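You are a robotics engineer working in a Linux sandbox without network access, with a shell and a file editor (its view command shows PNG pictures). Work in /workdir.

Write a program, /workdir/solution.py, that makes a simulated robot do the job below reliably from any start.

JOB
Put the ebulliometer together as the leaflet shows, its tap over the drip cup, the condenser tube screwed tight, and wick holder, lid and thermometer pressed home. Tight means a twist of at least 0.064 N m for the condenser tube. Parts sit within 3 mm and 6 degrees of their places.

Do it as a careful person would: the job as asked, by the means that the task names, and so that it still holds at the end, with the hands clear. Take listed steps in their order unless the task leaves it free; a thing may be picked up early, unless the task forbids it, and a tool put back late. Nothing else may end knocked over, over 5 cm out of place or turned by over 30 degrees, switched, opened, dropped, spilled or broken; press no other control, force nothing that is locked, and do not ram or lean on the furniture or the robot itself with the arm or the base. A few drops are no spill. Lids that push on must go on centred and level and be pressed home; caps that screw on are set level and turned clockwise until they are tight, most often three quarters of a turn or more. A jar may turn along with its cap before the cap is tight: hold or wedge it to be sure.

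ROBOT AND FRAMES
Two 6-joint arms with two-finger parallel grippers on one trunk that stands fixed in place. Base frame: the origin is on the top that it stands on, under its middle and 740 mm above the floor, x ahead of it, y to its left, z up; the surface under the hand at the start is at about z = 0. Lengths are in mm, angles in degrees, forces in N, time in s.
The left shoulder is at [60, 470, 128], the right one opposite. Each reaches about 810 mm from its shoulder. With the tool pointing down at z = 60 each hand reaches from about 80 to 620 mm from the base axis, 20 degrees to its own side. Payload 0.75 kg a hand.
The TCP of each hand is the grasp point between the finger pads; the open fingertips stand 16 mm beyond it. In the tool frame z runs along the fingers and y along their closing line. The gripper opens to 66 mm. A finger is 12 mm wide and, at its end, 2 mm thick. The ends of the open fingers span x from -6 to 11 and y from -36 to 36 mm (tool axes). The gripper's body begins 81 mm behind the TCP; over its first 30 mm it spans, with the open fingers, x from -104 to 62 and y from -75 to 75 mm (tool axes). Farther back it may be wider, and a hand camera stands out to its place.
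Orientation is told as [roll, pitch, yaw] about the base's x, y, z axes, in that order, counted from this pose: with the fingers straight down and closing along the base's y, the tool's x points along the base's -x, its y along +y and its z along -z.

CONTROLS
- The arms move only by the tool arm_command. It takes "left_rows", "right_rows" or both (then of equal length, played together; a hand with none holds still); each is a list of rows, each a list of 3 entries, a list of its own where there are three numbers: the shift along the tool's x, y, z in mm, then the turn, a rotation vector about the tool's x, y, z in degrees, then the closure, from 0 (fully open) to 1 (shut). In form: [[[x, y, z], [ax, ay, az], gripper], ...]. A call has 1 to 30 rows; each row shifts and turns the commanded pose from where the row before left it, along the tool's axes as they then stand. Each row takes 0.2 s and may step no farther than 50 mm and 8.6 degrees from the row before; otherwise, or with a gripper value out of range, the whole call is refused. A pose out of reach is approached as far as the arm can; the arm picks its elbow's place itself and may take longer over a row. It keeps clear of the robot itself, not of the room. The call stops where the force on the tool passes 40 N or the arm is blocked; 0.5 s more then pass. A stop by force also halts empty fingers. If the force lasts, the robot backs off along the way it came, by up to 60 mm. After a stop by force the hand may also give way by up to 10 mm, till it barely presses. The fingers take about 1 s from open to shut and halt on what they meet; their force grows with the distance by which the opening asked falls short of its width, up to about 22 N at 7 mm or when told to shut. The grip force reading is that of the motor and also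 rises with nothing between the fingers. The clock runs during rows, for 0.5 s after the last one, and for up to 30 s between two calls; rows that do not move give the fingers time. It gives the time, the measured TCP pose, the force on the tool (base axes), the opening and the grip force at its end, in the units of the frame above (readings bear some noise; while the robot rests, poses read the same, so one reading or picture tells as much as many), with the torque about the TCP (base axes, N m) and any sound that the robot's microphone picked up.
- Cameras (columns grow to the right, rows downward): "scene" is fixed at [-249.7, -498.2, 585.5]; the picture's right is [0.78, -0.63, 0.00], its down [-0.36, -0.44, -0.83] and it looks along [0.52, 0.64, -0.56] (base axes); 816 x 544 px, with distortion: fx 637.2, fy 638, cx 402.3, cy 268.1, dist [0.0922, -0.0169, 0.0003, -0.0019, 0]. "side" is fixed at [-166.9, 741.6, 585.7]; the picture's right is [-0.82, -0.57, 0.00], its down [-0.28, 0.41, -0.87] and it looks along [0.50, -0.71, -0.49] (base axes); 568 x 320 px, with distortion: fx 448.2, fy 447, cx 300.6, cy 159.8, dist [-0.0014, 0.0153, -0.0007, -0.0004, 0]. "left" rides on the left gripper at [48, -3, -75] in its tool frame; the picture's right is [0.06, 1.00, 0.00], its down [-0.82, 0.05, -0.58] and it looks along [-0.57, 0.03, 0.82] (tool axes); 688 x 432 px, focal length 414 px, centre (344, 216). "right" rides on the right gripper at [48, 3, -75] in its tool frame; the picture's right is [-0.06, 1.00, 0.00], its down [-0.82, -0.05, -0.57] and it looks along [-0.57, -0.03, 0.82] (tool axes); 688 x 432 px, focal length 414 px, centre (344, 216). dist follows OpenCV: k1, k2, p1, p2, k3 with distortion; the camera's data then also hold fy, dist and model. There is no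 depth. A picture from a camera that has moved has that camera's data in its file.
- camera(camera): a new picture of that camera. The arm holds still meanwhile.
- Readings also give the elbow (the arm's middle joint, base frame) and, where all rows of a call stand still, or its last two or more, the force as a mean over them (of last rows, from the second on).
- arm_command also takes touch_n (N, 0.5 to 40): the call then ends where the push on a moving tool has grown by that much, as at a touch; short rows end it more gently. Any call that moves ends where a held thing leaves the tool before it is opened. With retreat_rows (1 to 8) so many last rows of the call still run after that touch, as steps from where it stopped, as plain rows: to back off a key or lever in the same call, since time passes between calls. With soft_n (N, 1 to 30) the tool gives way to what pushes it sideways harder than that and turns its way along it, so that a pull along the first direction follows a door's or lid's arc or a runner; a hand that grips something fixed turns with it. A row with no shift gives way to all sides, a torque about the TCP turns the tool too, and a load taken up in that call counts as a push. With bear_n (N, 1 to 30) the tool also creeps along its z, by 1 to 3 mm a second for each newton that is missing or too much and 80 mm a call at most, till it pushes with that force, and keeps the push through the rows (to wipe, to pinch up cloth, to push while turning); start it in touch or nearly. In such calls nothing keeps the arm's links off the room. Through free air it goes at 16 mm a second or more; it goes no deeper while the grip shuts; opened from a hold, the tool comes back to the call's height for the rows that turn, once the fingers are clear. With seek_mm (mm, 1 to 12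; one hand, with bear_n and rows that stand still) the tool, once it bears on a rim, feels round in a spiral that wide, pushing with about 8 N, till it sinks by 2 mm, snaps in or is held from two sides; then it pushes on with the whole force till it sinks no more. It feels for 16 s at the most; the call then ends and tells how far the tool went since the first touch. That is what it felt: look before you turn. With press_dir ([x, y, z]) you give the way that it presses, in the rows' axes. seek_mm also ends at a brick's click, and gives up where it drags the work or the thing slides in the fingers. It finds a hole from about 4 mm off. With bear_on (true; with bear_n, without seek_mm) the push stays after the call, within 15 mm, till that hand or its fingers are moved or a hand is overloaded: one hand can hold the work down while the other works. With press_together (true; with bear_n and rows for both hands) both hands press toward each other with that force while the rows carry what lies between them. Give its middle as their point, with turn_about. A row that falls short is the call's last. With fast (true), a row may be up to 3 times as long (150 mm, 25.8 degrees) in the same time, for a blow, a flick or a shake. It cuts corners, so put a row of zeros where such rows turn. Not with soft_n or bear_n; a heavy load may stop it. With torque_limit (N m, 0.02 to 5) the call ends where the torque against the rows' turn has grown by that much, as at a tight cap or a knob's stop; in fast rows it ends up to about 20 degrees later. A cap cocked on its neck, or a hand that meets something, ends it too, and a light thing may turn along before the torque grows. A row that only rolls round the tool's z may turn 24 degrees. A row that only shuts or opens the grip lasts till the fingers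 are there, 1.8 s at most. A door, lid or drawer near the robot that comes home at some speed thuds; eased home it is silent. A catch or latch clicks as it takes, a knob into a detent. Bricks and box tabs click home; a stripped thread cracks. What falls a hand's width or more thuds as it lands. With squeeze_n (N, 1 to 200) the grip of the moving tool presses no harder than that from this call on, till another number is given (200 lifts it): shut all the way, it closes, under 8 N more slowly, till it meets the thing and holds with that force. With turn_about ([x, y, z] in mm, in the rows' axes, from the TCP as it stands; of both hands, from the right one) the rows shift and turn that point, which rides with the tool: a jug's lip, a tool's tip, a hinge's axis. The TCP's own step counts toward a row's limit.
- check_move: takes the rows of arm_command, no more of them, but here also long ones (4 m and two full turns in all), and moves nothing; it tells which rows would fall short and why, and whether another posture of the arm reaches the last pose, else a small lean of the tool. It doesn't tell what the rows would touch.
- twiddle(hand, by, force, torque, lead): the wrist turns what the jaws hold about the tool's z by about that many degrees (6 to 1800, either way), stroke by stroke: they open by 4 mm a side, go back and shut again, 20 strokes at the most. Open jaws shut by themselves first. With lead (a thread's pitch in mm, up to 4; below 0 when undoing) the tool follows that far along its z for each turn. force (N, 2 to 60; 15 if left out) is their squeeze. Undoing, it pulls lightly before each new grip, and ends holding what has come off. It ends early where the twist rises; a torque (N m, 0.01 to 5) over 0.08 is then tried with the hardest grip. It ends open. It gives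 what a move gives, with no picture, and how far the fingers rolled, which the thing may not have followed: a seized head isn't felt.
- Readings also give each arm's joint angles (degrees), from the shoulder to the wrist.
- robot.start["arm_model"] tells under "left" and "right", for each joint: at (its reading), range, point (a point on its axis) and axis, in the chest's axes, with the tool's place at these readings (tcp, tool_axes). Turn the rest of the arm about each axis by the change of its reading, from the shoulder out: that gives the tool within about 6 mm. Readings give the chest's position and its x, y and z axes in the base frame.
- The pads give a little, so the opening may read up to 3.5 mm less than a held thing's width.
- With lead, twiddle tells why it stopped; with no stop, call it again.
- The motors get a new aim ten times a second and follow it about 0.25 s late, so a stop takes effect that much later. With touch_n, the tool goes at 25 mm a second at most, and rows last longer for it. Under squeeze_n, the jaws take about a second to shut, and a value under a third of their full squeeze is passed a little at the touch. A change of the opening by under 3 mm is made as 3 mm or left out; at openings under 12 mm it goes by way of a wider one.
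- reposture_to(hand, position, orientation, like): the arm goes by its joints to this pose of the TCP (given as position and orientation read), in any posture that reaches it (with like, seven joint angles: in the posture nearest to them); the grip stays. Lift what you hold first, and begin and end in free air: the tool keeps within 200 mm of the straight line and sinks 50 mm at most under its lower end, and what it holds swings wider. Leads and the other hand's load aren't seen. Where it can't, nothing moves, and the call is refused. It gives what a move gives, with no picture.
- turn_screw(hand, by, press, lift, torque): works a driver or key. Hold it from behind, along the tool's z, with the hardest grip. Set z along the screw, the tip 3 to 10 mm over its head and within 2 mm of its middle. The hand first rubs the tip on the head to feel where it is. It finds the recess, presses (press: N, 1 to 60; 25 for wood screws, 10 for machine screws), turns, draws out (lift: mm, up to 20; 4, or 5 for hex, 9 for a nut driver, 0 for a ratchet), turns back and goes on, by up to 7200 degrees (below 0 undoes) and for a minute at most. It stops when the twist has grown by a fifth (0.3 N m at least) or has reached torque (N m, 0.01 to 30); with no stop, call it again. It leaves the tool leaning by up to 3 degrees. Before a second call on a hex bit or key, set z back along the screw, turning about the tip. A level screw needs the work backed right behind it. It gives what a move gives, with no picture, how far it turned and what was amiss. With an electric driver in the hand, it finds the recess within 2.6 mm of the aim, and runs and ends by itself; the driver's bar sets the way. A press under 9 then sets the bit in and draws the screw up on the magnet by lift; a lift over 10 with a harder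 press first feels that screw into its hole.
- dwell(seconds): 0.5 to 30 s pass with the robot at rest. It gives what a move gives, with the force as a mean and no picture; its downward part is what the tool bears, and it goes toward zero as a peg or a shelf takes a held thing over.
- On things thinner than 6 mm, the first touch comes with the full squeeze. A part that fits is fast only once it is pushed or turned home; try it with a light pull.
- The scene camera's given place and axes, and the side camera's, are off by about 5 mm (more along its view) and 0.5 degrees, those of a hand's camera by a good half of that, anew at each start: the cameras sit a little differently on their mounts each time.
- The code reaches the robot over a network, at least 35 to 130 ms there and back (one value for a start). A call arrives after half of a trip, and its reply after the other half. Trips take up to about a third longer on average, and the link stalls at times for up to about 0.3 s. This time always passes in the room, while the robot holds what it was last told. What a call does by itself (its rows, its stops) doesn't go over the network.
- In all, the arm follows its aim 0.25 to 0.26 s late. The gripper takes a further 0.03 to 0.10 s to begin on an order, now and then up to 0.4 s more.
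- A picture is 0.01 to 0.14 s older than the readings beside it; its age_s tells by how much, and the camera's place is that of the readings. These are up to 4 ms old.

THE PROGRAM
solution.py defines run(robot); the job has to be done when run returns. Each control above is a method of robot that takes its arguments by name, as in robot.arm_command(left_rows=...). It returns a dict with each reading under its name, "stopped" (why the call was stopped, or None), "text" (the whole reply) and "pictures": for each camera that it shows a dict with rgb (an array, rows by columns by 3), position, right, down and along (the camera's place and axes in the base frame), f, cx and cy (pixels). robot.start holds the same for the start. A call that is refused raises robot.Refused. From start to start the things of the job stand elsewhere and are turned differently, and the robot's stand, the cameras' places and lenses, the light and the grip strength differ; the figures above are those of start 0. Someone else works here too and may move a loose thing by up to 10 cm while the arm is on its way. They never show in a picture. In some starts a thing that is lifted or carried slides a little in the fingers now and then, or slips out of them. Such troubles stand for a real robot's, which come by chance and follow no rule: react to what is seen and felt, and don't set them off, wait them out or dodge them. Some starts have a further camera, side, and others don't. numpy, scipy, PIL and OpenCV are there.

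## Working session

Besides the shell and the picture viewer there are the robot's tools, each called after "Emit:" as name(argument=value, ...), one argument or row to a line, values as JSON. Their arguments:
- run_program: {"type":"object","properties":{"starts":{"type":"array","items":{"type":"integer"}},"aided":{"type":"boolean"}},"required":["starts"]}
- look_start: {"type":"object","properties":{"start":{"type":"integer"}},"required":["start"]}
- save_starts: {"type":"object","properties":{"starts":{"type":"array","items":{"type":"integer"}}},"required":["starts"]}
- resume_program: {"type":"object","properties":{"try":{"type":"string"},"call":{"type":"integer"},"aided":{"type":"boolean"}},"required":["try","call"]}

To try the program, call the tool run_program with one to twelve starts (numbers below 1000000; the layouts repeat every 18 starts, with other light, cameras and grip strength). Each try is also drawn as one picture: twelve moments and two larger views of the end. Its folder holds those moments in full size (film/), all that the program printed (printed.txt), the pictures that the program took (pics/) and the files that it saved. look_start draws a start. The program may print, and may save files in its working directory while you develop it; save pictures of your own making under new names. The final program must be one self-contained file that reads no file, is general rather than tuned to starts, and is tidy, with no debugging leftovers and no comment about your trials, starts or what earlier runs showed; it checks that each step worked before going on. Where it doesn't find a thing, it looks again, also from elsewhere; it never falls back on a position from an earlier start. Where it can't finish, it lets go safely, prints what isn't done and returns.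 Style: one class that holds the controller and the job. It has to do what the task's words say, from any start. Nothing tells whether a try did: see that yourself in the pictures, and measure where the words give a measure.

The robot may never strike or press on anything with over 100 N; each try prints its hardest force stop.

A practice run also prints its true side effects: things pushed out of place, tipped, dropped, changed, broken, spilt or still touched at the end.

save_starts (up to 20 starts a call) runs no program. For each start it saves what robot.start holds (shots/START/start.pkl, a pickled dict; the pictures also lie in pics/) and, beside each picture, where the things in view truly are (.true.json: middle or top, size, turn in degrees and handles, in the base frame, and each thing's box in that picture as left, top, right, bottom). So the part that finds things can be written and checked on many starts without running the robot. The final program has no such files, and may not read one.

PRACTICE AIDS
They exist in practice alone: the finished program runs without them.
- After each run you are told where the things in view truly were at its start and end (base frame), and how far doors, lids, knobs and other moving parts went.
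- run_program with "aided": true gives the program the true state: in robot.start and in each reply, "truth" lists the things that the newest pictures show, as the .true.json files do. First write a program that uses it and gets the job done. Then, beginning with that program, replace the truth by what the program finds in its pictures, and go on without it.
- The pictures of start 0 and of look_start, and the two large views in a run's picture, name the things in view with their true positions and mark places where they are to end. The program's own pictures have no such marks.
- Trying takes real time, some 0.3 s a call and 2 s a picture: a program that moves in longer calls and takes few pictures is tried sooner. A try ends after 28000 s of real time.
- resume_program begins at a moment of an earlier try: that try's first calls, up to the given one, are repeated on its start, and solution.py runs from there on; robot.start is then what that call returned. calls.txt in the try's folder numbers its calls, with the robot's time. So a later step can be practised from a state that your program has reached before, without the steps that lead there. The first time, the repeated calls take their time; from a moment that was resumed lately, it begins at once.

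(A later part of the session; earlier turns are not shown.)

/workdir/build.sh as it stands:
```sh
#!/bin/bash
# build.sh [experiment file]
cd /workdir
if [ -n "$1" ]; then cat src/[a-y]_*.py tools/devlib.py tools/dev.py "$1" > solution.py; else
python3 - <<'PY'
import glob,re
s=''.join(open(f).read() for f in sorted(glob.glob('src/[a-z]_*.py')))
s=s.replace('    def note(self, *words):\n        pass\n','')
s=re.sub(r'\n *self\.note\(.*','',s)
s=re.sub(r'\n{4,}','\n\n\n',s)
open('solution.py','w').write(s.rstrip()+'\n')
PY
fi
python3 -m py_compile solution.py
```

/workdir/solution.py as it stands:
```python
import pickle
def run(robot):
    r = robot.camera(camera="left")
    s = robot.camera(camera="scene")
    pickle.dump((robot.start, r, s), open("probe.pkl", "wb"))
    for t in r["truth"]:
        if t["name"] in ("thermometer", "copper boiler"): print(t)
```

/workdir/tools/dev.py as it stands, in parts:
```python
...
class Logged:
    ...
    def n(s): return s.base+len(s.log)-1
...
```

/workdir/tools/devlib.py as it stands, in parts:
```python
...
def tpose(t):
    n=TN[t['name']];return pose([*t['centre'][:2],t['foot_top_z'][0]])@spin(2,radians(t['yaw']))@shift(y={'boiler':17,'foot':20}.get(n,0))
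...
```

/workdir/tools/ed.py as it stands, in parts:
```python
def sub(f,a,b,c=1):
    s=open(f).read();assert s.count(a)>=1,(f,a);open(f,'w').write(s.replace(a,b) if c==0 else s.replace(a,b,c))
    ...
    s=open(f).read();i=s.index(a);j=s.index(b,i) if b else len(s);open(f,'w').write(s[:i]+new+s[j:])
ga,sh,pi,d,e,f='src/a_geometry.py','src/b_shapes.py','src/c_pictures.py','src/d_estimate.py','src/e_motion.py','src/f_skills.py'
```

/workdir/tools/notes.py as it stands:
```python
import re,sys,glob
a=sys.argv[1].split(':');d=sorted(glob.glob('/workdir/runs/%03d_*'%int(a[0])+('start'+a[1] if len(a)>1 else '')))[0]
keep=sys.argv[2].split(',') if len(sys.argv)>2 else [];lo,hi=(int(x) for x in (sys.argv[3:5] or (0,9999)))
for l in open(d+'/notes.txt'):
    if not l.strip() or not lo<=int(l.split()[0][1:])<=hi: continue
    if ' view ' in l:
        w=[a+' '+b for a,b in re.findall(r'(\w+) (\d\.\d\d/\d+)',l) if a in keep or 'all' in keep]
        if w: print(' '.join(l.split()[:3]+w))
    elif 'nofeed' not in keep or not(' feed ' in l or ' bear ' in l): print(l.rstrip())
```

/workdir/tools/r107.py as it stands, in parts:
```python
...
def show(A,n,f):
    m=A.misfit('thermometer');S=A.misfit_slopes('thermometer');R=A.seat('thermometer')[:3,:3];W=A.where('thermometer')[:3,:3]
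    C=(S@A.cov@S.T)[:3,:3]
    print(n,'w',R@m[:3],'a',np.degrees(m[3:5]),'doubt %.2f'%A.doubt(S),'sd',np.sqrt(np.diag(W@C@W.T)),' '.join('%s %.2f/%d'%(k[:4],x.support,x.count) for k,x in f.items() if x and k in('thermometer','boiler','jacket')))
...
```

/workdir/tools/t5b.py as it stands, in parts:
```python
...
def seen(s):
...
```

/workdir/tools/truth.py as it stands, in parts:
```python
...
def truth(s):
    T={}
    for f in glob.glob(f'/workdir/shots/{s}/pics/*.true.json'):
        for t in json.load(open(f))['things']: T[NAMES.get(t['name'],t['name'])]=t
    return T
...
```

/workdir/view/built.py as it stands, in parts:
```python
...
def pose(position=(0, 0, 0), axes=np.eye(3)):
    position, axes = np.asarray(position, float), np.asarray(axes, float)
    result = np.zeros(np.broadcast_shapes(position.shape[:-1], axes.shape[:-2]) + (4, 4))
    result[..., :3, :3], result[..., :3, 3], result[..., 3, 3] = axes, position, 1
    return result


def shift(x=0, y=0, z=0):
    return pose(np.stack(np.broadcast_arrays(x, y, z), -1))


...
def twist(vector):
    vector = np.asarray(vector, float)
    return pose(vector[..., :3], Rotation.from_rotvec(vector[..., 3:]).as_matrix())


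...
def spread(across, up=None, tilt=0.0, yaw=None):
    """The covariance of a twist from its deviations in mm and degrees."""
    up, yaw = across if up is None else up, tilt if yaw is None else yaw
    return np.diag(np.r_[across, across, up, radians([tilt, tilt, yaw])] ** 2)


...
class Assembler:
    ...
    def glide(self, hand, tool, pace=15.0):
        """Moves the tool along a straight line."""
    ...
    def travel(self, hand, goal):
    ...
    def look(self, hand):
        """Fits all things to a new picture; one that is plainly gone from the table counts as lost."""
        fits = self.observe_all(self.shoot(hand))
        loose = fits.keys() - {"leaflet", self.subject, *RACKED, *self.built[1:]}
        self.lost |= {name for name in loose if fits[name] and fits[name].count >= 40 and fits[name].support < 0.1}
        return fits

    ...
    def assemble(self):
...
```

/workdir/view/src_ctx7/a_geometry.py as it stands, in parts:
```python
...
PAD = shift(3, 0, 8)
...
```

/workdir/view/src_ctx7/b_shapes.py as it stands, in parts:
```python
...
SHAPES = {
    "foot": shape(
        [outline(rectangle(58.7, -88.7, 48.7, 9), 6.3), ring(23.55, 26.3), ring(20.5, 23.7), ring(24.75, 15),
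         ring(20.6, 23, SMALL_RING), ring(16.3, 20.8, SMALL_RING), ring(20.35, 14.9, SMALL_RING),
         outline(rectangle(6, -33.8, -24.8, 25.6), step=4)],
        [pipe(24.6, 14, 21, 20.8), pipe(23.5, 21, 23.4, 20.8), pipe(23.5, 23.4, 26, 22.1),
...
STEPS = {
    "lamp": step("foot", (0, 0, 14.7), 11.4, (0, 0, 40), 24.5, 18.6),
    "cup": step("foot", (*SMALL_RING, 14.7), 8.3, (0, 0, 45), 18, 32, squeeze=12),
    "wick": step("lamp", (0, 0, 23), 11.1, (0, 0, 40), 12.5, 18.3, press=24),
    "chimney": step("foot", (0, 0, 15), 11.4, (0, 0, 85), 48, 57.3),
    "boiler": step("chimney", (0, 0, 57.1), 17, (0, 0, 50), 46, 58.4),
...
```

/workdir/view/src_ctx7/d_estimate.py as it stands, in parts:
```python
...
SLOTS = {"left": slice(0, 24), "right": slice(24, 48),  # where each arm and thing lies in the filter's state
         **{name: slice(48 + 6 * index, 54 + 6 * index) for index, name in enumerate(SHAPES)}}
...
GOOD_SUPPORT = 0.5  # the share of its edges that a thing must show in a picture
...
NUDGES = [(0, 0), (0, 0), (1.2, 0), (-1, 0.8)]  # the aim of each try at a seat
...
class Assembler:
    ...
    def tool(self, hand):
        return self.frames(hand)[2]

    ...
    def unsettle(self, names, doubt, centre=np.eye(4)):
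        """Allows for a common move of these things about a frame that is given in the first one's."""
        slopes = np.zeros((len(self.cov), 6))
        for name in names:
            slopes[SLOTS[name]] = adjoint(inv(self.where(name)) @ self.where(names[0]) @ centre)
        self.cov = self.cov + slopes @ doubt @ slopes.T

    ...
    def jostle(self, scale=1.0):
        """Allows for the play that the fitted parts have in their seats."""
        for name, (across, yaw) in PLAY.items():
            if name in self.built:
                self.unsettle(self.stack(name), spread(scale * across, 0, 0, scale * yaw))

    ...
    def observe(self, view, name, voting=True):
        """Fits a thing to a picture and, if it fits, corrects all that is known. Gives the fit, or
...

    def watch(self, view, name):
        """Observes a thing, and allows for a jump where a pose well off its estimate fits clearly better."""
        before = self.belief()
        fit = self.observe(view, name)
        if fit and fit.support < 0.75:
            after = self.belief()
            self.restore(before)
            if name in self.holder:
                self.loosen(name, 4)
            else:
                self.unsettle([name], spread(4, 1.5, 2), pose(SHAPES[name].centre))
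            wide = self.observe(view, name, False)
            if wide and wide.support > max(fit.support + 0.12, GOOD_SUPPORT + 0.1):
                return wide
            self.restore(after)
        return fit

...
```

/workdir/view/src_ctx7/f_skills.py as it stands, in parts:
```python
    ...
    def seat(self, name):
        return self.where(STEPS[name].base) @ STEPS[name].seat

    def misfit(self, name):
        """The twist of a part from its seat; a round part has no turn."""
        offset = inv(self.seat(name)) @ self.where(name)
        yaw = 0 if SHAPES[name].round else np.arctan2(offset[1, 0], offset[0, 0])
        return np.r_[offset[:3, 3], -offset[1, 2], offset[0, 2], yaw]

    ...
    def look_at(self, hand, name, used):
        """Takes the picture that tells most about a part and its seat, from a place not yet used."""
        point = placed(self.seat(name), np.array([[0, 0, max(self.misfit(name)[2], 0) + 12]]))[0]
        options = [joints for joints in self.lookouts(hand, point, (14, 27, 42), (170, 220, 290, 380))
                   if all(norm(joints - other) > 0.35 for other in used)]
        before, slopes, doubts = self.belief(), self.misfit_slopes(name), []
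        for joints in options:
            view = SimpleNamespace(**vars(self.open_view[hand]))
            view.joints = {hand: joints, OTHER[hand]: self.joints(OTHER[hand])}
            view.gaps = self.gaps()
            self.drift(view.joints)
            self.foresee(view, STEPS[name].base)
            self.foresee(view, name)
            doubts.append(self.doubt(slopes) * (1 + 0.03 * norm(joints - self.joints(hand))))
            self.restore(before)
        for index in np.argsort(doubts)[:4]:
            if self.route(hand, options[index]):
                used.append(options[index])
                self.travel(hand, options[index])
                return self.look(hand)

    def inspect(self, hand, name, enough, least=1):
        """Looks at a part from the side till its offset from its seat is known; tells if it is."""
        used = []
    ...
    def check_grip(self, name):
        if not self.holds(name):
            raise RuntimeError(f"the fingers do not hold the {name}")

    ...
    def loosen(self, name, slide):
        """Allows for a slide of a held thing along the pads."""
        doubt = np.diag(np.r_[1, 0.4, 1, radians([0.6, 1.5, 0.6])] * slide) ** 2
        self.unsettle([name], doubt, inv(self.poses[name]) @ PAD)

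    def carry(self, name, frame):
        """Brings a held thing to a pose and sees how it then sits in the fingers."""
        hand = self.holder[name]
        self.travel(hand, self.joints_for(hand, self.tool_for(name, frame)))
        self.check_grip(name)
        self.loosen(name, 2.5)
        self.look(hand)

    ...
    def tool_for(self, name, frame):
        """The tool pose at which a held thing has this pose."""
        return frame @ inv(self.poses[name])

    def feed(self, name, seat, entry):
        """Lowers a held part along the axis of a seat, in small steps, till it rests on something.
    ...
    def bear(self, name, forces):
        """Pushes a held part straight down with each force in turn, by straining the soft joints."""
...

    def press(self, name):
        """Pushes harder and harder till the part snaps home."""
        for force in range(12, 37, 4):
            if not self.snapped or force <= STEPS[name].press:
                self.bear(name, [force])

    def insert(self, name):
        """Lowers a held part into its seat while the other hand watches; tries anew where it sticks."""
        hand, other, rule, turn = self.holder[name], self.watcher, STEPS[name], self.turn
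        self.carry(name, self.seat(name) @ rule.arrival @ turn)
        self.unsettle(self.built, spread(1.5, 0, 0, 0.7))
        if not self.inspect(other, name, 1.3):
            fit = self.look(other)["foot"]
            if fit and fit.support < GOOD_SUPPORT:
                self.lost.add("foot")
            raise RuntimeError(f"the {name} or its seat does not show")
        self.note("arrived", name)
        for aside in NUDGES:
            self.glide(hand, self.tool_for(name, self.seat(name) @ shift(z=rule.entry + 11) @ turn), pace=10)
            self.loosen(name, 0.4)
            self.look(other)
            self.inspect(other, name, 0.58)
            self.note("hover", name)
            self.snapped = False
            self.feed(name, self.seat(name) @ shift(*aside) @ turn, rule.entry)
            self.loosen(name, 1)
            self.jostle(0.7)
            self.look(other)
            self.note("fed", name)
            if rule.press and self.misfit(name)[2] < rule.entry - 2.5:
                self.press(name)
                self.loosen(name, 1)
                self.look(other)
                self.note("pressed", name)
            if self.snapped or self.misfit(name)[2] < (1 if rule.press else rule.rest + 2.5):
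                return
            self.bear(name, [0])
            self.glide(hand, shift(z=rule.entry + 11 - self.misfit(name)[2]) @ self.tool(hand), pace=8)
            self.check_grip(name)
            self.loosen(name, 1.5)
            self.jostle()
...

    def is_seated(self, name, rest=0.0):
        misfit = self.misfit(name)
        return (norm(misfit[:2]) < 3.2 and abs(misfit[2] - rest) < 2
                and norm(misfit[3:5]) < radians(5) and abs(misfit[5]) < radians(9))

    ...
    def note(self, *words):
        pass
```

View /workdir/view/sheet.png

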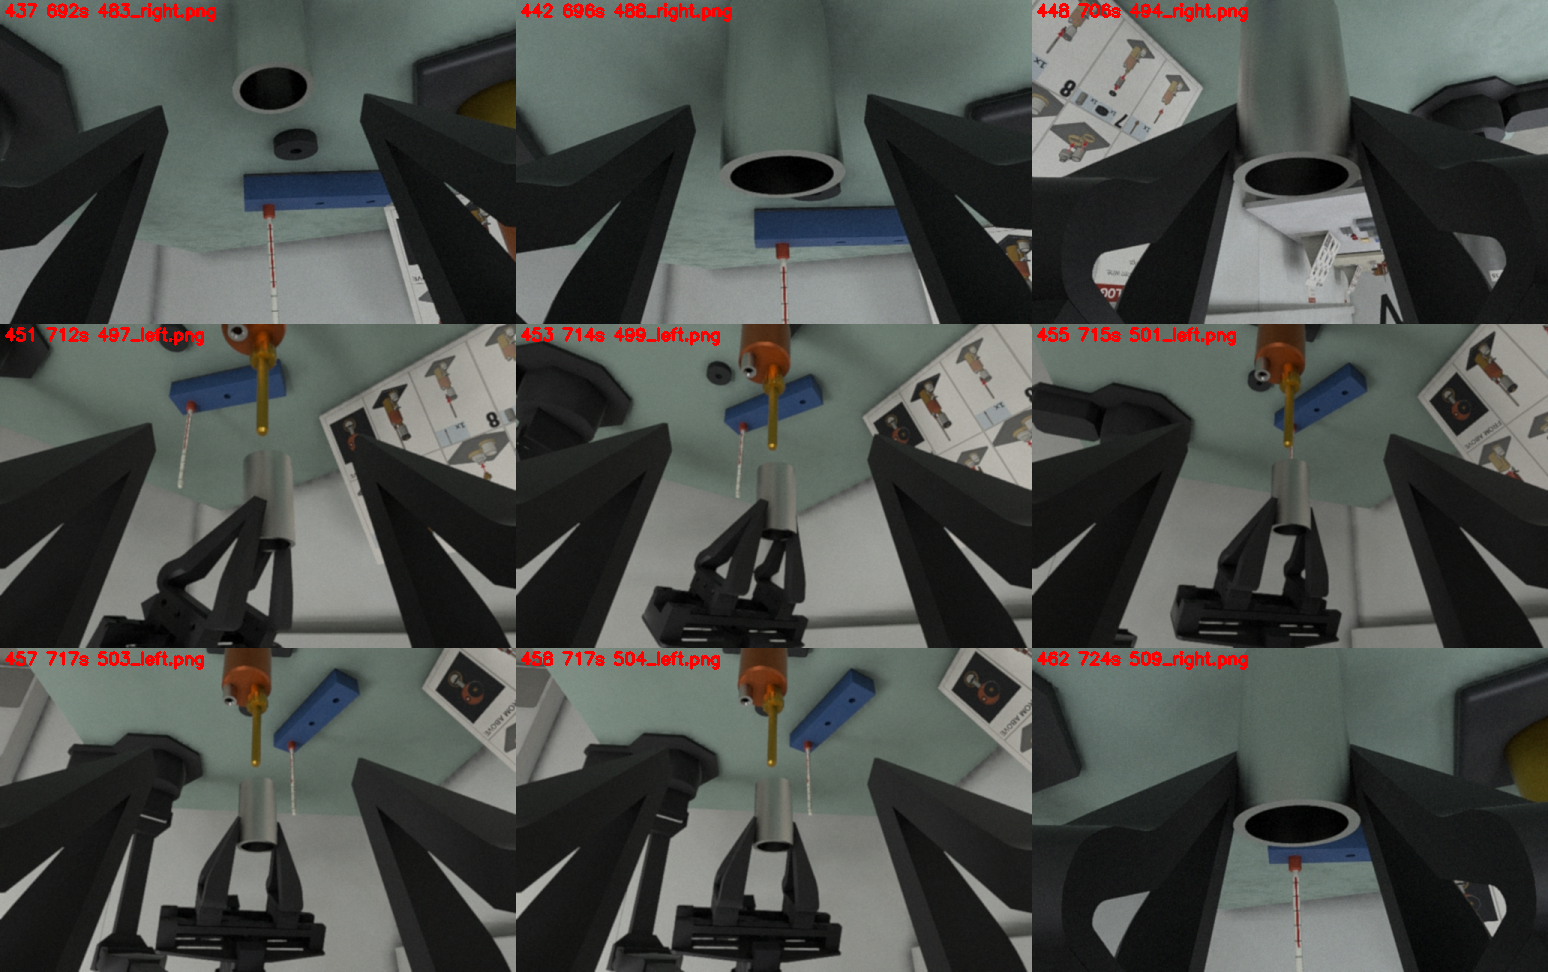

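```bash
cd /workdir && cat tools/ed.py && python3 - <<'E'
exec(open('tools/ed.py').read())
import glob
def rep(path,a,b):
    s=open(path).read();assert s.count(a)==1,(path,a[:50],s.count(a));open(path,'w').write(s.replace(a,b))
D='src/d_estimate.py';F='src/f_skills.py'
rep(D,'''        """Observes a thing, and allows for a jump where a pose well off its estimate fits clearly better."""
''','''        """Observes a thing, and allows for a jump where a pose well off its estimate fits clearly better.
        Such a pose stays in doubt till further pictures bear it out."""
''')
rep(D,'''            if name in self.holder:
                self.loosen(name, 4)
            else:
                self.unsettle([name], spread(4, 1.5, 2), pose(SHAPES[name].centre))
            wide = self.observe(view, name, False)
            if wide and wide.support > max(fit.support + 0.12, GOOD_SUPPORT + 0.1):
                return wide
''','''            self.allow_jump(name)
            wide = self.observe(view, name, False)
            if wide and wide.support > max(fit.support + 0.12, GOOD_SUPPORT + 0.1):
                self.allow_jump(name)
                return wide
''')
rep(D,'''    def watch(self, view, name):
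''','''    def allow_jump(self, name):
        if name in self.holder:
            self.loosen(name, 4)
        else:
            self.unsettle([name], spread(4, 1.5, 2), pose(SHAPES[name].centre))

    def watch(self, view, name):
''')
rep(F,'''        """Takes the picture that tells most about a part and its seat, from a place not yet used."""
''','''        """Takes the picture that tells most about a part and its seat. It keeps off the places already
        used, and well off those from which the part did not show."""
''')
rep(F,'''if all(norm(joints - other) > 0.35 for other in used)]''','''if all(norm(joints - other) > apart for other, apart in used)]''')
rep(F,'''                used.append(options[index])
                self.travel(hand, options[index])
                return self.look(hand)
''','''                self.travel(hand, options[index])
                fit = self.look(hand)[name]
                used.append((options[index], 0.35 if fit and fit.support > GOOD_SUPPORT else 0.7))
                return
''')
s=open(F).read();a=s.index('    def press(self, name):');b=s.index('    def is_seated(')
s=s[:a]+'''    def press(self, name):
        """Pushes harder and harder till the part snaps home, or the fingers slide down along it."""
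        height = self.misfit(name)[2]
        for force in range(12, 37, 4):
            if force <= STEPS[name].press if self.snapped else self.misfit(name)[2] > -3:
                self.bear(name, [force])
        if not self.snapped:
            self.poses[name] = self.poses[name] @ shift(z=height - self.misfit(name)[2])
            self.allow_jump(name)

    def keep_in_sight(self, name, enough, least):
        """Goes no further with a held part whose offset from its seat cannot be seen."""
        if not self.inspect(self.watcher, name, enough, least):
            fit = self.look(self.watcher)["foot"]
            if fit and fit.support < GOOD_SUPPORT:
                self.lost.add("foot")
            raise RuntimeError(f"the {name} or its seat does not show")

    def has_sunk(self, name, height):
        """Whether a held part has snapped in, or is seen to be down to this height over its seat."""
        if self.snapped:
            return True
        self.loosen(name, 1)
        self.look(self.watcher)
        sure = self.inspect(self.watcher, name, 2, least=0)
        self.note("fed", name)
        return sure and self.misfit(name)[2] < height

    def insert(self, name):
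        """Lowers a held part into its seat while the other hand watches; tries anew where it sticks."""
        hand, rule, turn = self.holder[name], STEPS[name], self.turn
        self.carry(name, self.seat(name) @ rule.arrival @ turn)
        self.unsettle(self.built, spread(1.5, 0, 0, 0.7))
        self.keep_in_sight(name, 1.3, least=1)
        self.note("arrived", name)
        for aside in NUDGES:
            self.glide(hand, self.tool_for(name, self.seat(name) @ shift(z=rule.entry + 11) @ turn), pace=10)
            self.loosen(name, 0.4)
            self.look(self.watcher)
            if not self.inspect(self.watcher, name, 0.58):
                self.keep_in_sight(name, 1, least=1)
            self.note("hover", name)
            self.snapped = False
            self.feed(name, self.seat(name) @ shift(*aside) @ turn, rule.entry)
            self.jostle(0.7)
            home = self.has_sunk(name, rule.entry - 2.5 if rule.press else rule.rest + 2.5)
            if home and rule.press:
                self.press(name)
                self.note("pressed", name)
                home = self.has_sunk(name, 1)
            if home:
                return
            self.bear(name, [0])
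            self.glide(hand, shift(z=rule.entry + 11 - self.misfit(name)[2]) @ self.tool(hand), pace=8)
            self.check_grip(name)
            self.loosen(name, 1.5)
            self.jostle()
        raise RuntimeError(f"the {name} does not go in")

'''+s[b:]
open(F,'w').write(s)
E
grep -n "look_at" src/*.py; python3 tools/r107.py | grep -v loosen | head -5; cat exp/faults.py
```

```text
def sub(f,a,b,c=1):
    s=open(f).read();assert s.count(a)>=1,(f,a);open(f,'w').write(s.replace(a,b) if c==0 else s.replace(a,b,c))
def cut(f,a,b,new=''):
    s=open(f).read();i=s.index(a);j=s.index(b,i) if b else len(s);open(f,'w').write(s[:i]+new+s[j:])
ga,sh,pi,d,e,f='src/a_geometry.py','src/b_shapes.py','src/c_pictures.py','src/d_estimate.py','src/e_motion.py','src/f_skills.py'
src/f_skills.py:21:    def look_at(self, hand, name, used):
src/f_skills.py:50:            self.look_at(hand, name, used)
src/f_skills.py:440:        self.look_at(OTHER[plan.hand], "tube", [])
src/f_skills.py:461:            self.look_at(watcher, "boiler", [])
570 w [-0.75  0.87 30.1 ] a [ 0.25 -0.26] doubt 1.23 sd [0.34 1.06 0.75] boil 0.73/227 jack 0.83/44 ther 0.74/110
574 w [-0.81  2.08 30.13] a [-0.46 -0.25] doubt 0.58 sd [0.33 0.38 0.35] boil 0.68/241 jack 0.52/54 ther 0.74/123
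577 w [-0.79  2.38 30.16] a [-0.53 -0.26] doubt 0.52 sd [0.32 0.32 0.29] boil 0.64/246 jack 0.60/41 ther 0.73/123
579 w [-0.82  2.5  30.19] a [-0.59 -0.23] doubt 0.49 sd [0.31 0.29 0.24] boil 0.61/246 jack 0.66/38 ther 0.63/141
581 w [ 9.96 -2.68 24.56] a [1.83 3.91] doubt 15.35 sd [13.4   6.87  4.11] boil 0.65/243 jack 0.50/27 ther 0.72/138
def experiment(A,R):
    s=A.survey
    def survey(): s();R.notes.clear();R.notes.append('#0 survey '+' '.join('%s %.0f'%(n[:4],norm((tpose(R.truth[n])-A.poses[n])[:3,3])) for n in A.poses if n in R.truth));A.drawing=2;A.lost and print('lost',A.lost)
    A.survey=survey
    rng=np.random.default_rng(int(R.start['left_position'][0]*1000+R.start['right_position'][0]*10))
    unseen={rng.choice(['lamp','cup','chimney','boiler','tube','jacket'])};broken={rng.choice(['wick','lid','thermometer'])};blind={rng.choice(list(STEPS))};turn=rng.choice([-8,8])
    print('forced: unseen',*unseen,'broken',*broken,'blind',*blind,'turn',turn)
    I,P,C,T=A.inspect,A.press,A.confirm,A.aim_tap
    def inspect(hand,name,enough,least=1):
        r=I(hand,name,enough,least)
        if least==0 and name in unseen: unseen.clear();return False
        return r
    def press(name):
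        P(name)
        if A.snapped and name in broken: broken.clear();raise RuntimeError('forced after snap')
    def confirm(name,plan):
        if name in blind:
            blind.clear();A.lost.add(name);A.blind.append(A.where(name)@plan.grip);raise RuntimeError('forced blind')
        C(name,plan)
    todo=[1]
    def aim_tap():
        if todo:
            todo.clear();A.subject='boiler'
            plan=A.plan_hold('boiler',grips(STEPS['boiler'].tips,LEANS[:,None],HEADINGS).reshape(-1,4,4),OPEN);A.note('plan','boiler',plan)
            A.reach('boiler',plan);A.look_at(OTHER[plan.hand],'boiler',[]);A.set_gap(plan.hand,0,squeeze_n=200);A.align(plan.hand,[radians(turn)]*2);A.note('forced','boiler')
        T()
    A.inspect,A.press,A.confirm,A.aim_tap=inspect,press,confirm,aim_tap
    A.assemble()
```

```bash
cd /workdir && python3 - <<'E'
exec(open('tools/ed.py').read())
sub(f,'''            if force <= STEPS[name].press if self.snapped else self.misfit(name)[2] > -3:
                self.bear(name, [force])
''','''            if self.misfit(name)[2] < -3 or self.snapped and force > STEPS[name].press:
                break
            self.bear(name, [force])
''')
E
cat > exp/rim.py <<'E'
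def experiment(A,R):
    s=A.survey
    def survey(): s();R.notes.clear();R.notes.append('#0 survey '+' '.join('%s %.0f'%(n[:4],norm((tpose(R.truth[n])-A.poses[n])[:3,3])) for n in A.poses if n in R.truth));A.drawing=2;A.lost and print('lost',A.lost)
    A.survey=survey
    rng=np.random.default_rng(int(R.start['left_position'][0]*1000+R.start['right_position'][0]*10))
    jumps=set(rng.choice(list(STEPS),3,replace=False));rim={rng.choice(['thermometer','thermometer','wick','lid'])};lie=set()
    jumps|={'thermometer'}-rim
    print('forced: jumps',*jumps,'rim',*rim)
    I,F,H,J=A.inspect,A.feed,A.has_sunk,A.watch
    def inspect(hand,name,enough,least=1):
        r=I(hand,name,enough,least)
        if enough==0.58 and name in jumps:
            jumps.discard(name);sg=rng.choice([-1,1],3)
            A.poses[name]=PAD@twist([2*sg[0],0,4*sg[1],0,radians(4*sg[2]),0])@inv(PAD)@A.poses[name];A.allow_jump(name);A.note('JUMPED',name);return False
        return r
    def feed(name,seat,entry):
        if name in rim and entry==STEPS[name].entry:
            rim.clear();lie.add(name);seat=seat@inv(A.turn)@shift(7)@A.turn;A.note('RIM',name)
        F(name,seat,entry)
    def has_sunk(name,height):
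        r=H(name,height)
        if name in lie: lie.clear();A.note('LIE',name,float(r));return True
        return r
    def watch(view,name):
        fit=J(view,name)
        if fit and fit.support>GOOD_SUPPORT and A.cov.diagonal()[SLOTS[name]][:3].sum()>15: A.note('jump',name)
        return fit
    A.inspect,A.feed,A.has_sunk,A.watch=inspect,feed,has_sunk,watch
    A.assemble()
E
./build.sh exp/rim.py
```

```text
(no output)
```

Emit:
run_program(
  starts=[112,113,114,115,116,117,122,125],
  aided=true,
)

```text
start 112: the program ran to its end; ended at 548 s after 216 calls; force stops 1, the hardest at 41 N; side effects: none; picture: runs/029_start112/film.png
truly, at the start (base frame, mm): ebulliometer foot middle [298.0, 221.0, 13.0], turned -21.0 degrees; spirit lamp middle [286.0, 70.0, 17.0], turned -8.0 degrees; slotted chimney middle [107.0, 147.0, 38.0], turned 40.0 degrees; copper boiler middle [305.0, 504.0, 47.0], turned 62.0 degrees; cooling jacket middle [48.0, 229.0, 31.0], turned -158.0 degrees; drip cup middle [323.0, 589.0, 19.0], turned -8.0 degrees; wick holder middle [305.0, -87.0, 38.0], turned -80.0 degrees; condenser tube middle [317.0, -151.0, 74.0], turned -80.0 degrees; jacket lid middle [494.0, -184.0, 7.0], turned -27.0 degrees; thermometer middle [328.0, -215.0, 105.0], turned -80.0 degrees; thermometer holder middle [317.0, -151.0, 17.0], turned -80.0 degrees; ebulliometer leaflet middle [532.0, 300.0, 133.0], turned -88.0 degrees
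truly, at the end (base frame, mm): ebulliometer foot middle [298.0, 221.0, 13.0], turned -21.0 degrees; spirit lamp middle [337.0, 112.0, 24.0], turned 4.0 degrees; slotted chimney middle [107.0, 147.0, 38.0], turned 40.0 degrees; copper boiler middle [305.0, 504.0, 47.0], turned 62.0 degrees; cooling jacket middle [48.0, 229.0, 31.0], turned -158.0 degrees; drip cup middle [323.0, 589.0, 19.0], turned -8.0 degrees; wick holder middle [305.0, -87.0, 38.0], turned -80.0 degrees; condenser tube middle [317.0, -151.0, 74.0], turned -80.0 degrees; jacket lid middle [494.0, -184.0, 7.0], turned -27.0 degrees; thermometer middle [328.0, -215.0, 105.0], turned -80.0 degrees; ebulliometer leaflet middle [532.0, 300.0, 133.0], turned -88.0 degrees
forced: jumps thermometer chimney lid rim lid
Trying again: the lamp or its seat does not show.
Trying again: the lamp does not show where it was.
Trying again: no hand can take the lamp to its seat.
Trying again: no hand can take the lamp to its seat.
Trying again: no hand can take the lamp to its seat.
Not done: fitting the lamp, fitting the cup, fitting the wick, fitting the chimney, fitting the boiler, fitting the tube, screwing the tube tight, fitting the jacket, fitting the lid, fitting the thermometer, setting the tap over the cup.

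start 113: the program ran to its end; ended at 1010 s after 611 calls; force stops 0; side effects: none; picture: runs/029_start113/film.png
truly, at the start (base frame, mm): ebulliometer foot middle [201.0, 195.0, 13.0], turned -144.0 degrees; spirit lamp middle [162.0, -1.0, 17.0], turned -122.0 degrees; slotted chimney middle [382.0, 187.0, 38.0], turned -94.0 degrees; copper boiler middle [366.0, 303.0, 47.0], turned -90.0 degrees; cooling jacket middle [386.0, 43.0, 31.0], turned 161.0 degrees; drip cup middle [279.0, 340.0, 19.0], turned 14.0 degrees; wick holder middle [355.0, -49.0, 38.0], turned -108.0 degrees; condenser tube middle [335.0, -110.0, 74.0], turned -108.0 degrees; jacket lid middle [159.0, -236.0, 7.0], turned 103.0 degrees; thermometer middle [315.0, -172.0, 105.0], turned -108.0 degrees; thermometer holder middle [335.0, -110.0, 17.0], turned -108.0 degrees; ebulliometer leaflet middle [598.0, 204.0, 133.0], turned -92.0 degrees
truly, at the end (base frame, mm): ebulliometer foot middle [201.0, 195.0, 13.0], turned -144.0 degrees; spirit lamp middle [213.0, 178.0, 32.0], turned 30.0 degrees; slotted chimney middle [212.0, 178.0, 53.0], turned -144.0 degrees; copper boiler middle [201.0, 194.0, 119.0], turned -143.0 degrees; cooling jacket middle [222.0, 188.0, 204.0], turned -133.0 degrees; drip cup middle [176.0, 227.0, 34.0], turned 10.0 degrees; condenser tube middle [222.0, 188.0, 199.0], turned -128.0 degrees; jacket lid middle [264.0, -149.0, 7.0], turned -94.0 degrees; thermometer middle [315.0, -172.0, 105.0], turned -108.0 degrees
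forced: jumps thermometer cup wick lamp rim lid
Trying again: the fingers do not hold the lid.
Trying again: no hand can take the lid to its seat.
Trying again: no hand can take the lid to its seat.
Trying again: no hand can take the lid to its seat.
Trying again: no hand can take the lid to its seat.
Not done: fitting the lid, fitting the thermometer, setting the tap over the cup.

start 114: the program ran to its end; ended at 1035 s after 797 calls; force stops 0; side effects: none; picture: runs/029_start114/film.png
truly, at the start (base frame, mm): ebulliometer foot middle [295.0, 37.0, 13.0], turned -137.0 degrees; spirit lamp middle [423.0, 199.0, 17.0], turned 101.0 degrees; slotted chimney middle [246.0, 241.0, 38.0], turned -15.0 degrees; copper boiler middle [255.0, 372.0, 47.0], turned 102.0 degrees; cooling jacket middle [81.0, -23.0, 31.0], turned -88.0 degrees; drip cup middle [136.0, 275.0, 19.0], turned -112.0 degrees; wick holder middle [280.0, -117.0, 38.0], turned -104.0 degrees; condenser tube middle [264.0, -180.0, 74.0], turned -104.0 degrees; jacket lid middle [461.0, -220.0, 7.0], turned 84.0 degrees; thermometer middle [248.0, -243.0, 105.0], turned -104.0 degrees; thermometer holder middle [264.0, -180.0, 17.0], turned -104.0 degrees; ebulliometer leaflet middle [619.0, 125.0, 133.0], turned -82.0 degrees
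truly, at the end (base frame, mm): ebulliometer foot middle [295.0, 37.0, 13.0], turned -137.0 degrees; spirit lamp middle [310.0, 24.0, 32.0], turned 20.0 degrees; slotted chimney middle [246.0, 241.0, 38.0], turned -15.0 degrees; copper boiler middle [255.0, 372.0, 47.0], turned 102.0 degrees; cooling jacket middle [81.0, -23.0, 31.0], turned -88.0 degrees; drip cup middle [265.0, 67.0, 34.0], turned -163.0 degrees; wick holder middle [280.0, -119.0, 38.0], turned -136.0 degrees; condenser tube middle [263.0, -182.0, 74.0], turned -104.0 degrees; jacket lid middle [461.0, -220.0, 7.0], turned 84.0 degrees; thermometer middle [247.0, -245.0, 105.0], turned -104.0 degrees
forced: jumps boiler cup thermometer chimney rim wick
Trying again: the wick does not go in.
Trying again: the wick does not go in.
Trying again: the wick does not go in.
Trying again: the wick does not go in.
Trying again: the wick does not go in.
Not done: fitting the wick, fitting the chimney, fitting the boiler, fitting the tube, screwing the tube tight, fitting the jacket, fitting the lid, fitting the thermometer, setting the tap over the cup.

start 115: the program ran to its end; ended at 1094 s after 712 calls; force stops 1, the hardest at 43 N; side effects: none; picture: runs/029_start115/film.png
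truly, at the start (base frame, mm): ebulliometer foot middle [291.0, -119.0, 13.0], turned 55.0 degrees; spirit lamp middle [258.0, 271.0, 17.0], turned 46.0 degrees; slotted chimney middle [111.0, 23.0, 38.0], turned 50.0 degrees; copper boiler middle [274.0, 51.0, 47.0], turned 5.0 degrees; cooling jacket middle [97.0, -179.0, 31.0], turned 28.0 degrees; drip cup middle [354.0, 120.0, 19.0], turned -27.0 degrees; wick holder middle [390.0, -298.0, 38.0], turned -86.0 degrees; condenser tube middle [394.0, -363.0, 74.0], turned -86.0 degrees; jacket lid middle [73.0, -106.0, 7.0], turned 126.0 degrees; thermometer middle [399.0, -428.0, 105.0], turned -86.0 degrees; thermometer holder middle [394.0, -363.0, 17.0], turned -86.0 degrees
truly, at the end (base frame, mm): ebulliometer foot middle [291.0, -119.0, 13.0], turned 55.0 degrees; spirit lamp middle [275.0, -109.0, 32.0], turned -71.0 degrees; slotted chimney middle [275.0, -108.0, 53.0], turned 54.0 degrees; copper boiler middle [289.0, -119.0, 119.0], turned 56.0 degrees; cooling jacket middle [268.0, -119.0, 204.0], turned -111.0 degrees; wick holder middle [275.0, -109.0, 53.0], turned 97.0 degrees; condenser tube middle [267.0, -120.0, 199.0], turned 86.0 degrees; jacket lid middle [268.0, -119.0, 234.0], turned -15.0 degrees; thermometer middle [285.0, -94.0, 236.0], turned 70.0 degrees; thermometer holder middle [392.0, -365.0, 17.0], turned -85.0 degrees
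forced: jumps boiler cup thermometer tube rim lid
Trying again: the lid or its seat does not show.
Trying again: the lid does not show where it was.
The ebulliometer is assembled.

start 116: the program ran to its end; ended at 966 s after 791 calls; force stops 0; side effects: none; picture: runs/029_start116/film.png
truly, at the start (base frame, mm): ebulliometer foot middle [208.0, -5.0, 13.0], turned -133.0 degrees; spirit lamp middle [394.0, 98.0, 17.0], turned 54.0 degrees; slotted chimney middle [83.0, 255.0, 38.0], turned -33.0 degrees; copper boiler middle [372.0, 250.0, 47.0], turned -84.0 degrees; cooling jacket middle [38.0, -261.0, 31.0], turned 50.0 degrees; drip cup middle [230.0, 344.0, 19.0], turned -46.0 degrees; wick holder middle [357.0, -116.0, 38.0], turned -71.0 degrees; condenser tube middle [379.0, -177.0, 74.0], turned -71.0 degrees; jacket lid middle [261.0, -240.0, 7.0], turned 69.0 degrees; thermometer middle [401.0, -238.0, 105.0], turned -71.0 degrees; thermometer holder middle [379.0, -177.0, 17.0], turned -71.0 degrees; ebulliometer leaflet middle [572.0, 0.0, 133.0], turned -83.0 degrees
truly, at the end (base frame, mm): ebulliometer foot middle [208.0, -5.0, 13.0], turned -133.0 degrees; spirit lamp middle [221.0, -19.0, 32.0], turned -17.0 degrees; slotted chimney middle [83.0, 255.0, 38.0], turned -33.0 degrees; copper boiler middle [372.0, 250.0, 47.0], turned -84.0 degrees; cooling jacket middle [38.0, -261.0, 31.0], turned 50.0 degrees; drip cup middle [178.0, 23.0, 34.0], turned -117.0 degrees; wick holder middle [343.0, -121.0, 44.0], turned -77.0 degrees; condenser tube middle [378.0, -179.0, 74.0], turned -70.0 degrees; jacket lid middle [261.0, -240.0, 7.0], turned 69.0 degrees; thermometer middle [400.0, -240.0, 105.0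], turned -70.0 degrees
forced: jumps lamp lid thermometer rim wick
Trying again: the left arm was stopped: stopped in row 11 (left hand): the held thing left the tool; the commanded pose is now the measured one.
Trying again: the cup does not show where it was.
Trying again: the wick does not go in.
Trying again: the wick does not go in.
Trying again: the wick does not go in.
Trying again: the wick does not go in.
Trying again: the wick does not go in.
Not done: fitting the wick, fitting the chimney, fitting the boiler, fitting the tube, screwing the tube tight, fitting the jacket, fitting the lid, fitting the thermometer, setting the tap over the cup.

start 117: the program ran to its end; ended at 1002 s after 688 calls; force stops 1, the hardest at 57 N; side effects: none; picture: runs/029_start117/film.png
truly, at the start (base frame, mm): ebulliometer foot middle [203.0, -34.0, 13.0], turned 110.0 degrees; spirit lamp middle [54.0, -184.0, 17.0], turned -1.0 degrees; slotted chimney middle [256.0, 244.0, 38.0], turned -171.0 degrees; copper boiler middle [377.0, 271.0, 47.0], turned 18.0 degrees; cooling jacket middle [214.0, -244.0, 31.0], turned 128.0 degrees; drip cup middle [165.0, 331.0, 19.0], turned 82.0 degrees; wick holder middle [416.0, -60.0, 38.0], turned -108.0 degrees; condenser tube middle [396.0, -122.0, 74.0], turned -108.0 degrees; jacket lid middle [118.0, 105.0, 7.0], turned 73.0 degrees; thermometer middle [376.0, -184.0, 105.0], turned -108.0 degrees; thermometer holder middle [396.0, -122.0, 17.0], turned -108.0 degrees; ebulliometer leaflet middle [572.0, -83.0, 133.0], turned -87.0 degrees
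truly, at the end (base frame, mm): ebulliometer foot middle [203.0, -34.0, 13.0], turned 110.0 degrees; spirit lamp middle [185.0, -42.0, 32.0], turned -64.0 degrees; slotted chimney middle [184.0, -39.0, 53.0], turned 108.0 degrees; copper boiler middle [200.0, -32.0, 119.0], turned 109.0 degrees; cooling jacket middle [189.0, -50.0, 204.0], turned 76.0 degrees; drip cup middle [243.0, -20.0, 34.0], turned -100.0 degrees; wick holder middle [185.0, -42.0, 53.0], turned -175.0 degrees; condenser tube middle [188.0, -50.0, 199.0], turned 34.0 degrees; jacket lid middle [189.0, -50.0, 234.0], turned 164.0 degrees; thermometer middle [177.0, -21.0, 236.0], turned -99.0 degrees
forced: jumps jacket thermometer lid rim lid
Trying again: the left hand is not placed for the next move.
Trying again: the lid does not show where it was.
The ebulliometer is assembled.

start 122: the program ran to its end; ended at 1098 s after 709 calls; force stops 0; side effects: none; picture: runs/029_start122/film.png
truly, at the start (base frame, mm): ebulliometer foot middle [267.0, -84.0, 13.0], turned -179.0 degrees; spirit lamp middle [184.0, 40.0, 17.0], turned -154.0 degrees; slotted chimney middle [107.0, 211.0, 38.0], turned -150.0 degrees; copper boiler middle [332.0, 178.0, 47.0], turned -139.0 degrees; cooling jacket middle [116.0, -231.0, 31.0], turned 41.0 degrees; drip cup middle [441.0, 178.0, 19.0], turned 105.0 degrees; wick holder middle [418.0, -213.0, 38.0], turned -116.0 degrees; condenser tube middle [390.0, -272.0, 74.0], turned -116.0 degrees; jacket lid middle [273.0, -267.0, 7.0], turned 78.0 degrees; thermometer middle [361.0, -330.0, 105.0], turned -116.0 degrees; thermometer holder middle [390.0, -272.0, 17.0], turned -116.0 degrees; ebulliometer leaflet middle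 [644.0, 12.0, 133.0], turned -85.0 degrees
truly, at the end (base frame, mm): ebulliometer foot middle [267.0, -84.0, 13.0], turned -179.0 degrees; spirit lamp middle [267.0, -104.0, 32.0], turned -111.0 degrees; slotted chimney middle [267.0, -103.0, 53.0], turned 177.0 degrees; copper boiler middle [268.0, -85.0, 119.0], turned 180.0 degrees; cooling jacket middle [281.0, -102.0, 204.0], turned 136.0 degrees; drip cup middle [266.0, -43.0, 34.0], turned 108.0 degrees; wick holder middle [267.0, -104.0, 53.0], turned -168.0 degrees; condenser tube middle [281.0, -102.0, 199.0], turned 30.0 degrees; jacket lid middle [281.0, -102.0, 234.0], turned 144.0 degrees; thermometer middle [249.0, -102.0, 236.0], turned 27.0 degrees; thermometer holder middle [389.0, -274.0, 17.0], turned -116.0 degrees
forced: jumps wick thermometer lid boiler rim wick
Trying again: the wick does not show in its seat.
Trying again: the chimney does not show where it was.
The ebulliometer is assembled.

start 125: the program ran to its end; ended at 899 s after 630 calls; force stops 0; side effects: none; picture: runs/029_start125/film.png
truly, at the start (base frame, mm): ebulliometer foot middle [345.0, 58.0, 13.0], turned -179.0 degrees; spirit lamp middle [516.0, 288.0, 17.0], turned 105.0 degrees; slotted chimney middle [20.0, 203.0, 38.0], turned 121.0 degrees; copper boiler middle [301.0, 392.0, 47.0], turned 104.0 degrees; cooling jacket middle [108.0, 155.0, 31.0], turned -140.0 degrees; drip cup middle [385.0, 210.0, 19.0], turned 15.0 degrees; wick holder middle [394.0, -73.0, 38.0], turned -101.0 degrees; condenser tube middle [382.0, -137.0, 74.0], turned -101.0 degrees; jacket lid middle [135.0, -144.0, 7.0], turned -117.0 degrees; thermometer middle [370.0, -201.0, 105.0],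 turned -101.0 degrees; thermometer holder middle [382.0, -137.0, 17.0], turned -101.0 degrees; ebulliometer leaflet middle [569.0, -10.0, 133.0], turned -95.0 degrees
truly, at the end (base frame, mm): ebulliometer foot middle [345.0, 58.0, 13.0], turned -179.0 degrees; spirit lamp middle [346.0, 37.0, 32.0], turned 71.0 degrees; slotted chimney middle [345.0, 37.0, 53.0], turned -180.0 degrees; copper boiler middle [344.0, 56.0, 119.0], turned -179.0 degrees; cooling jacket middle [357.0, 39.0, 204.0], turned -79.0 degrees; drip cup middle [344.0, 99.0, 34.0], turned -104.0 degrees; wick holder middle [346.0, 37.0, 53.0], turned -44.0 degrees; condenser tube middle [357.0, 39.0, 199.0], turned -74.0 degrees; jacket lid middle [357.0, 39.0, 234.0], turned -83.0 degrees; thermometer middle [325.0, 38.0, 236.0], turned -87.0 degrees
forced: jumps tube lid wick rim thermometer
The ebulliometer is assembled.
```

```bash
cd /workdir; python3 tools/notes.py 29:112 lamp,foot 0 220 | cut -c1-190
```

```text
#0 survey foot 5 rack 4 leaf 5 boil 6 chim 4 lid 1 cup 6 jack 5 lamp 5 tube 3 ther 3 wick 3
#52 CHECKPOINT ['foot']
#52 348s plan lamp left lean -15 price 0.8 way [  0.   0. -55.]
#55 view l lamp 1.01/169
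#60 view l lamp 0.97/162
#66 view l foot 0.80/75 lamp 0.98/111
#68 379s jump lamp w[-9.3 -5.5 34.6] a[-1.6  0.2  0. ] sd 7.86 T[-0.2  1.3 45.3] tilt 1 yaw -6 F[ 0.4 -0.2  1.8] gap 16.8
#68 view r foot 0.24/274 lamp 0.82/157
#70 view r foot 0.12/254 lamp 0.68/151
#72 view r foot 0.17/249 lamp 0.62/154
#74 view r foot 0.12/249 lamp 0.78/156
#75 view r foot 0.17/260 lamp 0.78/158
#75 393s TROUBLE  the lamp or its seat does not show
#77 397s jump lamp w[  18.3 -114.    38.4] a[ 3.  -0.7  0. ] sd 6.61 T[  17.8 -114.7   37.3] tilt 3 yaw 16 F[ 0.  32.4  1.4] gap 16.8
#77 view l foot 0.95/22 lamp 1.06/112
#78 STOP stopped in row 4 (left hand): the force on the tool passed its limit at 41 N (the readings are from after the stop) (hand on the other arm); the commanded pose is now the measured o
#79 399s feed lamp w[  27.9 -127.6   29.6] a[ 2.1 -1.5  0. ] sd 6.62 x 1.5  F[ 5.8 17.8 -0.2] gap 16.8
#80 400s feed lamp w[  27.6 -127.7   29.5] a[ 2.1 -1.5  0. ] sd 6.62 x 4.4  F[ 5.6 17.1 -0.1] gap 16.8
#81 400s feed lamp w[  27.5 -127.8   29.4] a[ 2.1 -1.4  0. ] sd 6.62 x 7.3  F[ 6.3 18.   0.9] gap 16.8
#82 401s feed lamp w[  27.1 -128.2   29.5] a[ 2.1 -1.4  0. ] sd 6.62 x 10.4  F[ 6.1 17.8 -0.5] gap 16.8
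#83 402s feed lamp w[  27.  -128.3   29.4] a[ 2.1 -1.4  0. ] sd 6.62 x 13.3  F[ 6.3 18.5  0.2] gap 16.8
#84 402s bear lamp w[  26.  -126.5   28.7] a[ 2. -1.  0.] sd 6.62 x 2.0  F[6.1 1.1 5.2] gap 16.8
#85 403s bear lamp w[  29.3 -125.7   29.1] a[ 2.1 -1.7  0. ] sd 6.62 x 0.0  F[-1.2  6.9 -0.5] gap 16.8
#101 427s refind foot 1.0103722022938242
#108 460s refind boiler w[179.9 366.4 -57.1] a[ 0.1  0.  21.6] sd 2.04 T[183.  365.  -57.1] tilt 0 yaw 22 0.72
#120 541s refind boiler w[180.  366.7 -57.1] a[ 0.1  0.  21.7] sd 1.95 T[183.  365.  -57.1] tilt 0 yaw 22 1.45
#132 594s refind chimney w[-197.9  -94.7  -15. ] a[-0.  -0.  61.5] sd 1.19 T[-198.2  -92.7  -15. ] tilt 0 yaw 61 1.16
#132 594s plan lamp left lean -15 price 0.7 way [  0.   0. -55.]
#136 view l lamp 0.26/137
#136 604s TROUBLE  the lamp does not show where it was
#148 620s refind lamp w[  30.9 -125.3   29.2] a[ 2.1 -1.7  0. ] sd 7.12 T[  31.8 -127.7  -18.7] tilt 35 yaw 25 0
#162 640s refind lamp w[  30.9 -125.3   29.2] a[ 2.1 -1.7  0. ] sd 7.12 T[  31.8 -127.7  -18.7] tilt 35 yaw 25 0
#208 701s refind lamp w[ 186.5 -418.3    7.9] a[ 1.5 44.8  0. ] sd 2.01 T[  31.8 -127.7  -18.7] tilt 35 yaw 25 0.53
#215 729s refind lamp w[-21.6 -63.8   8.2] a[-45.2  -2.2   0. ] sd 1.26 T[  31.8 -127.7  -18.7] tilt 35 yaw 25 0.34
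#215 738s TROUBLE  no hand can take the lamp to its seat
#215 747s TROUBLE  no hand can take the lamp to its seat
#215 754s TROUBLE  no hand can take the lamp to its seat
```

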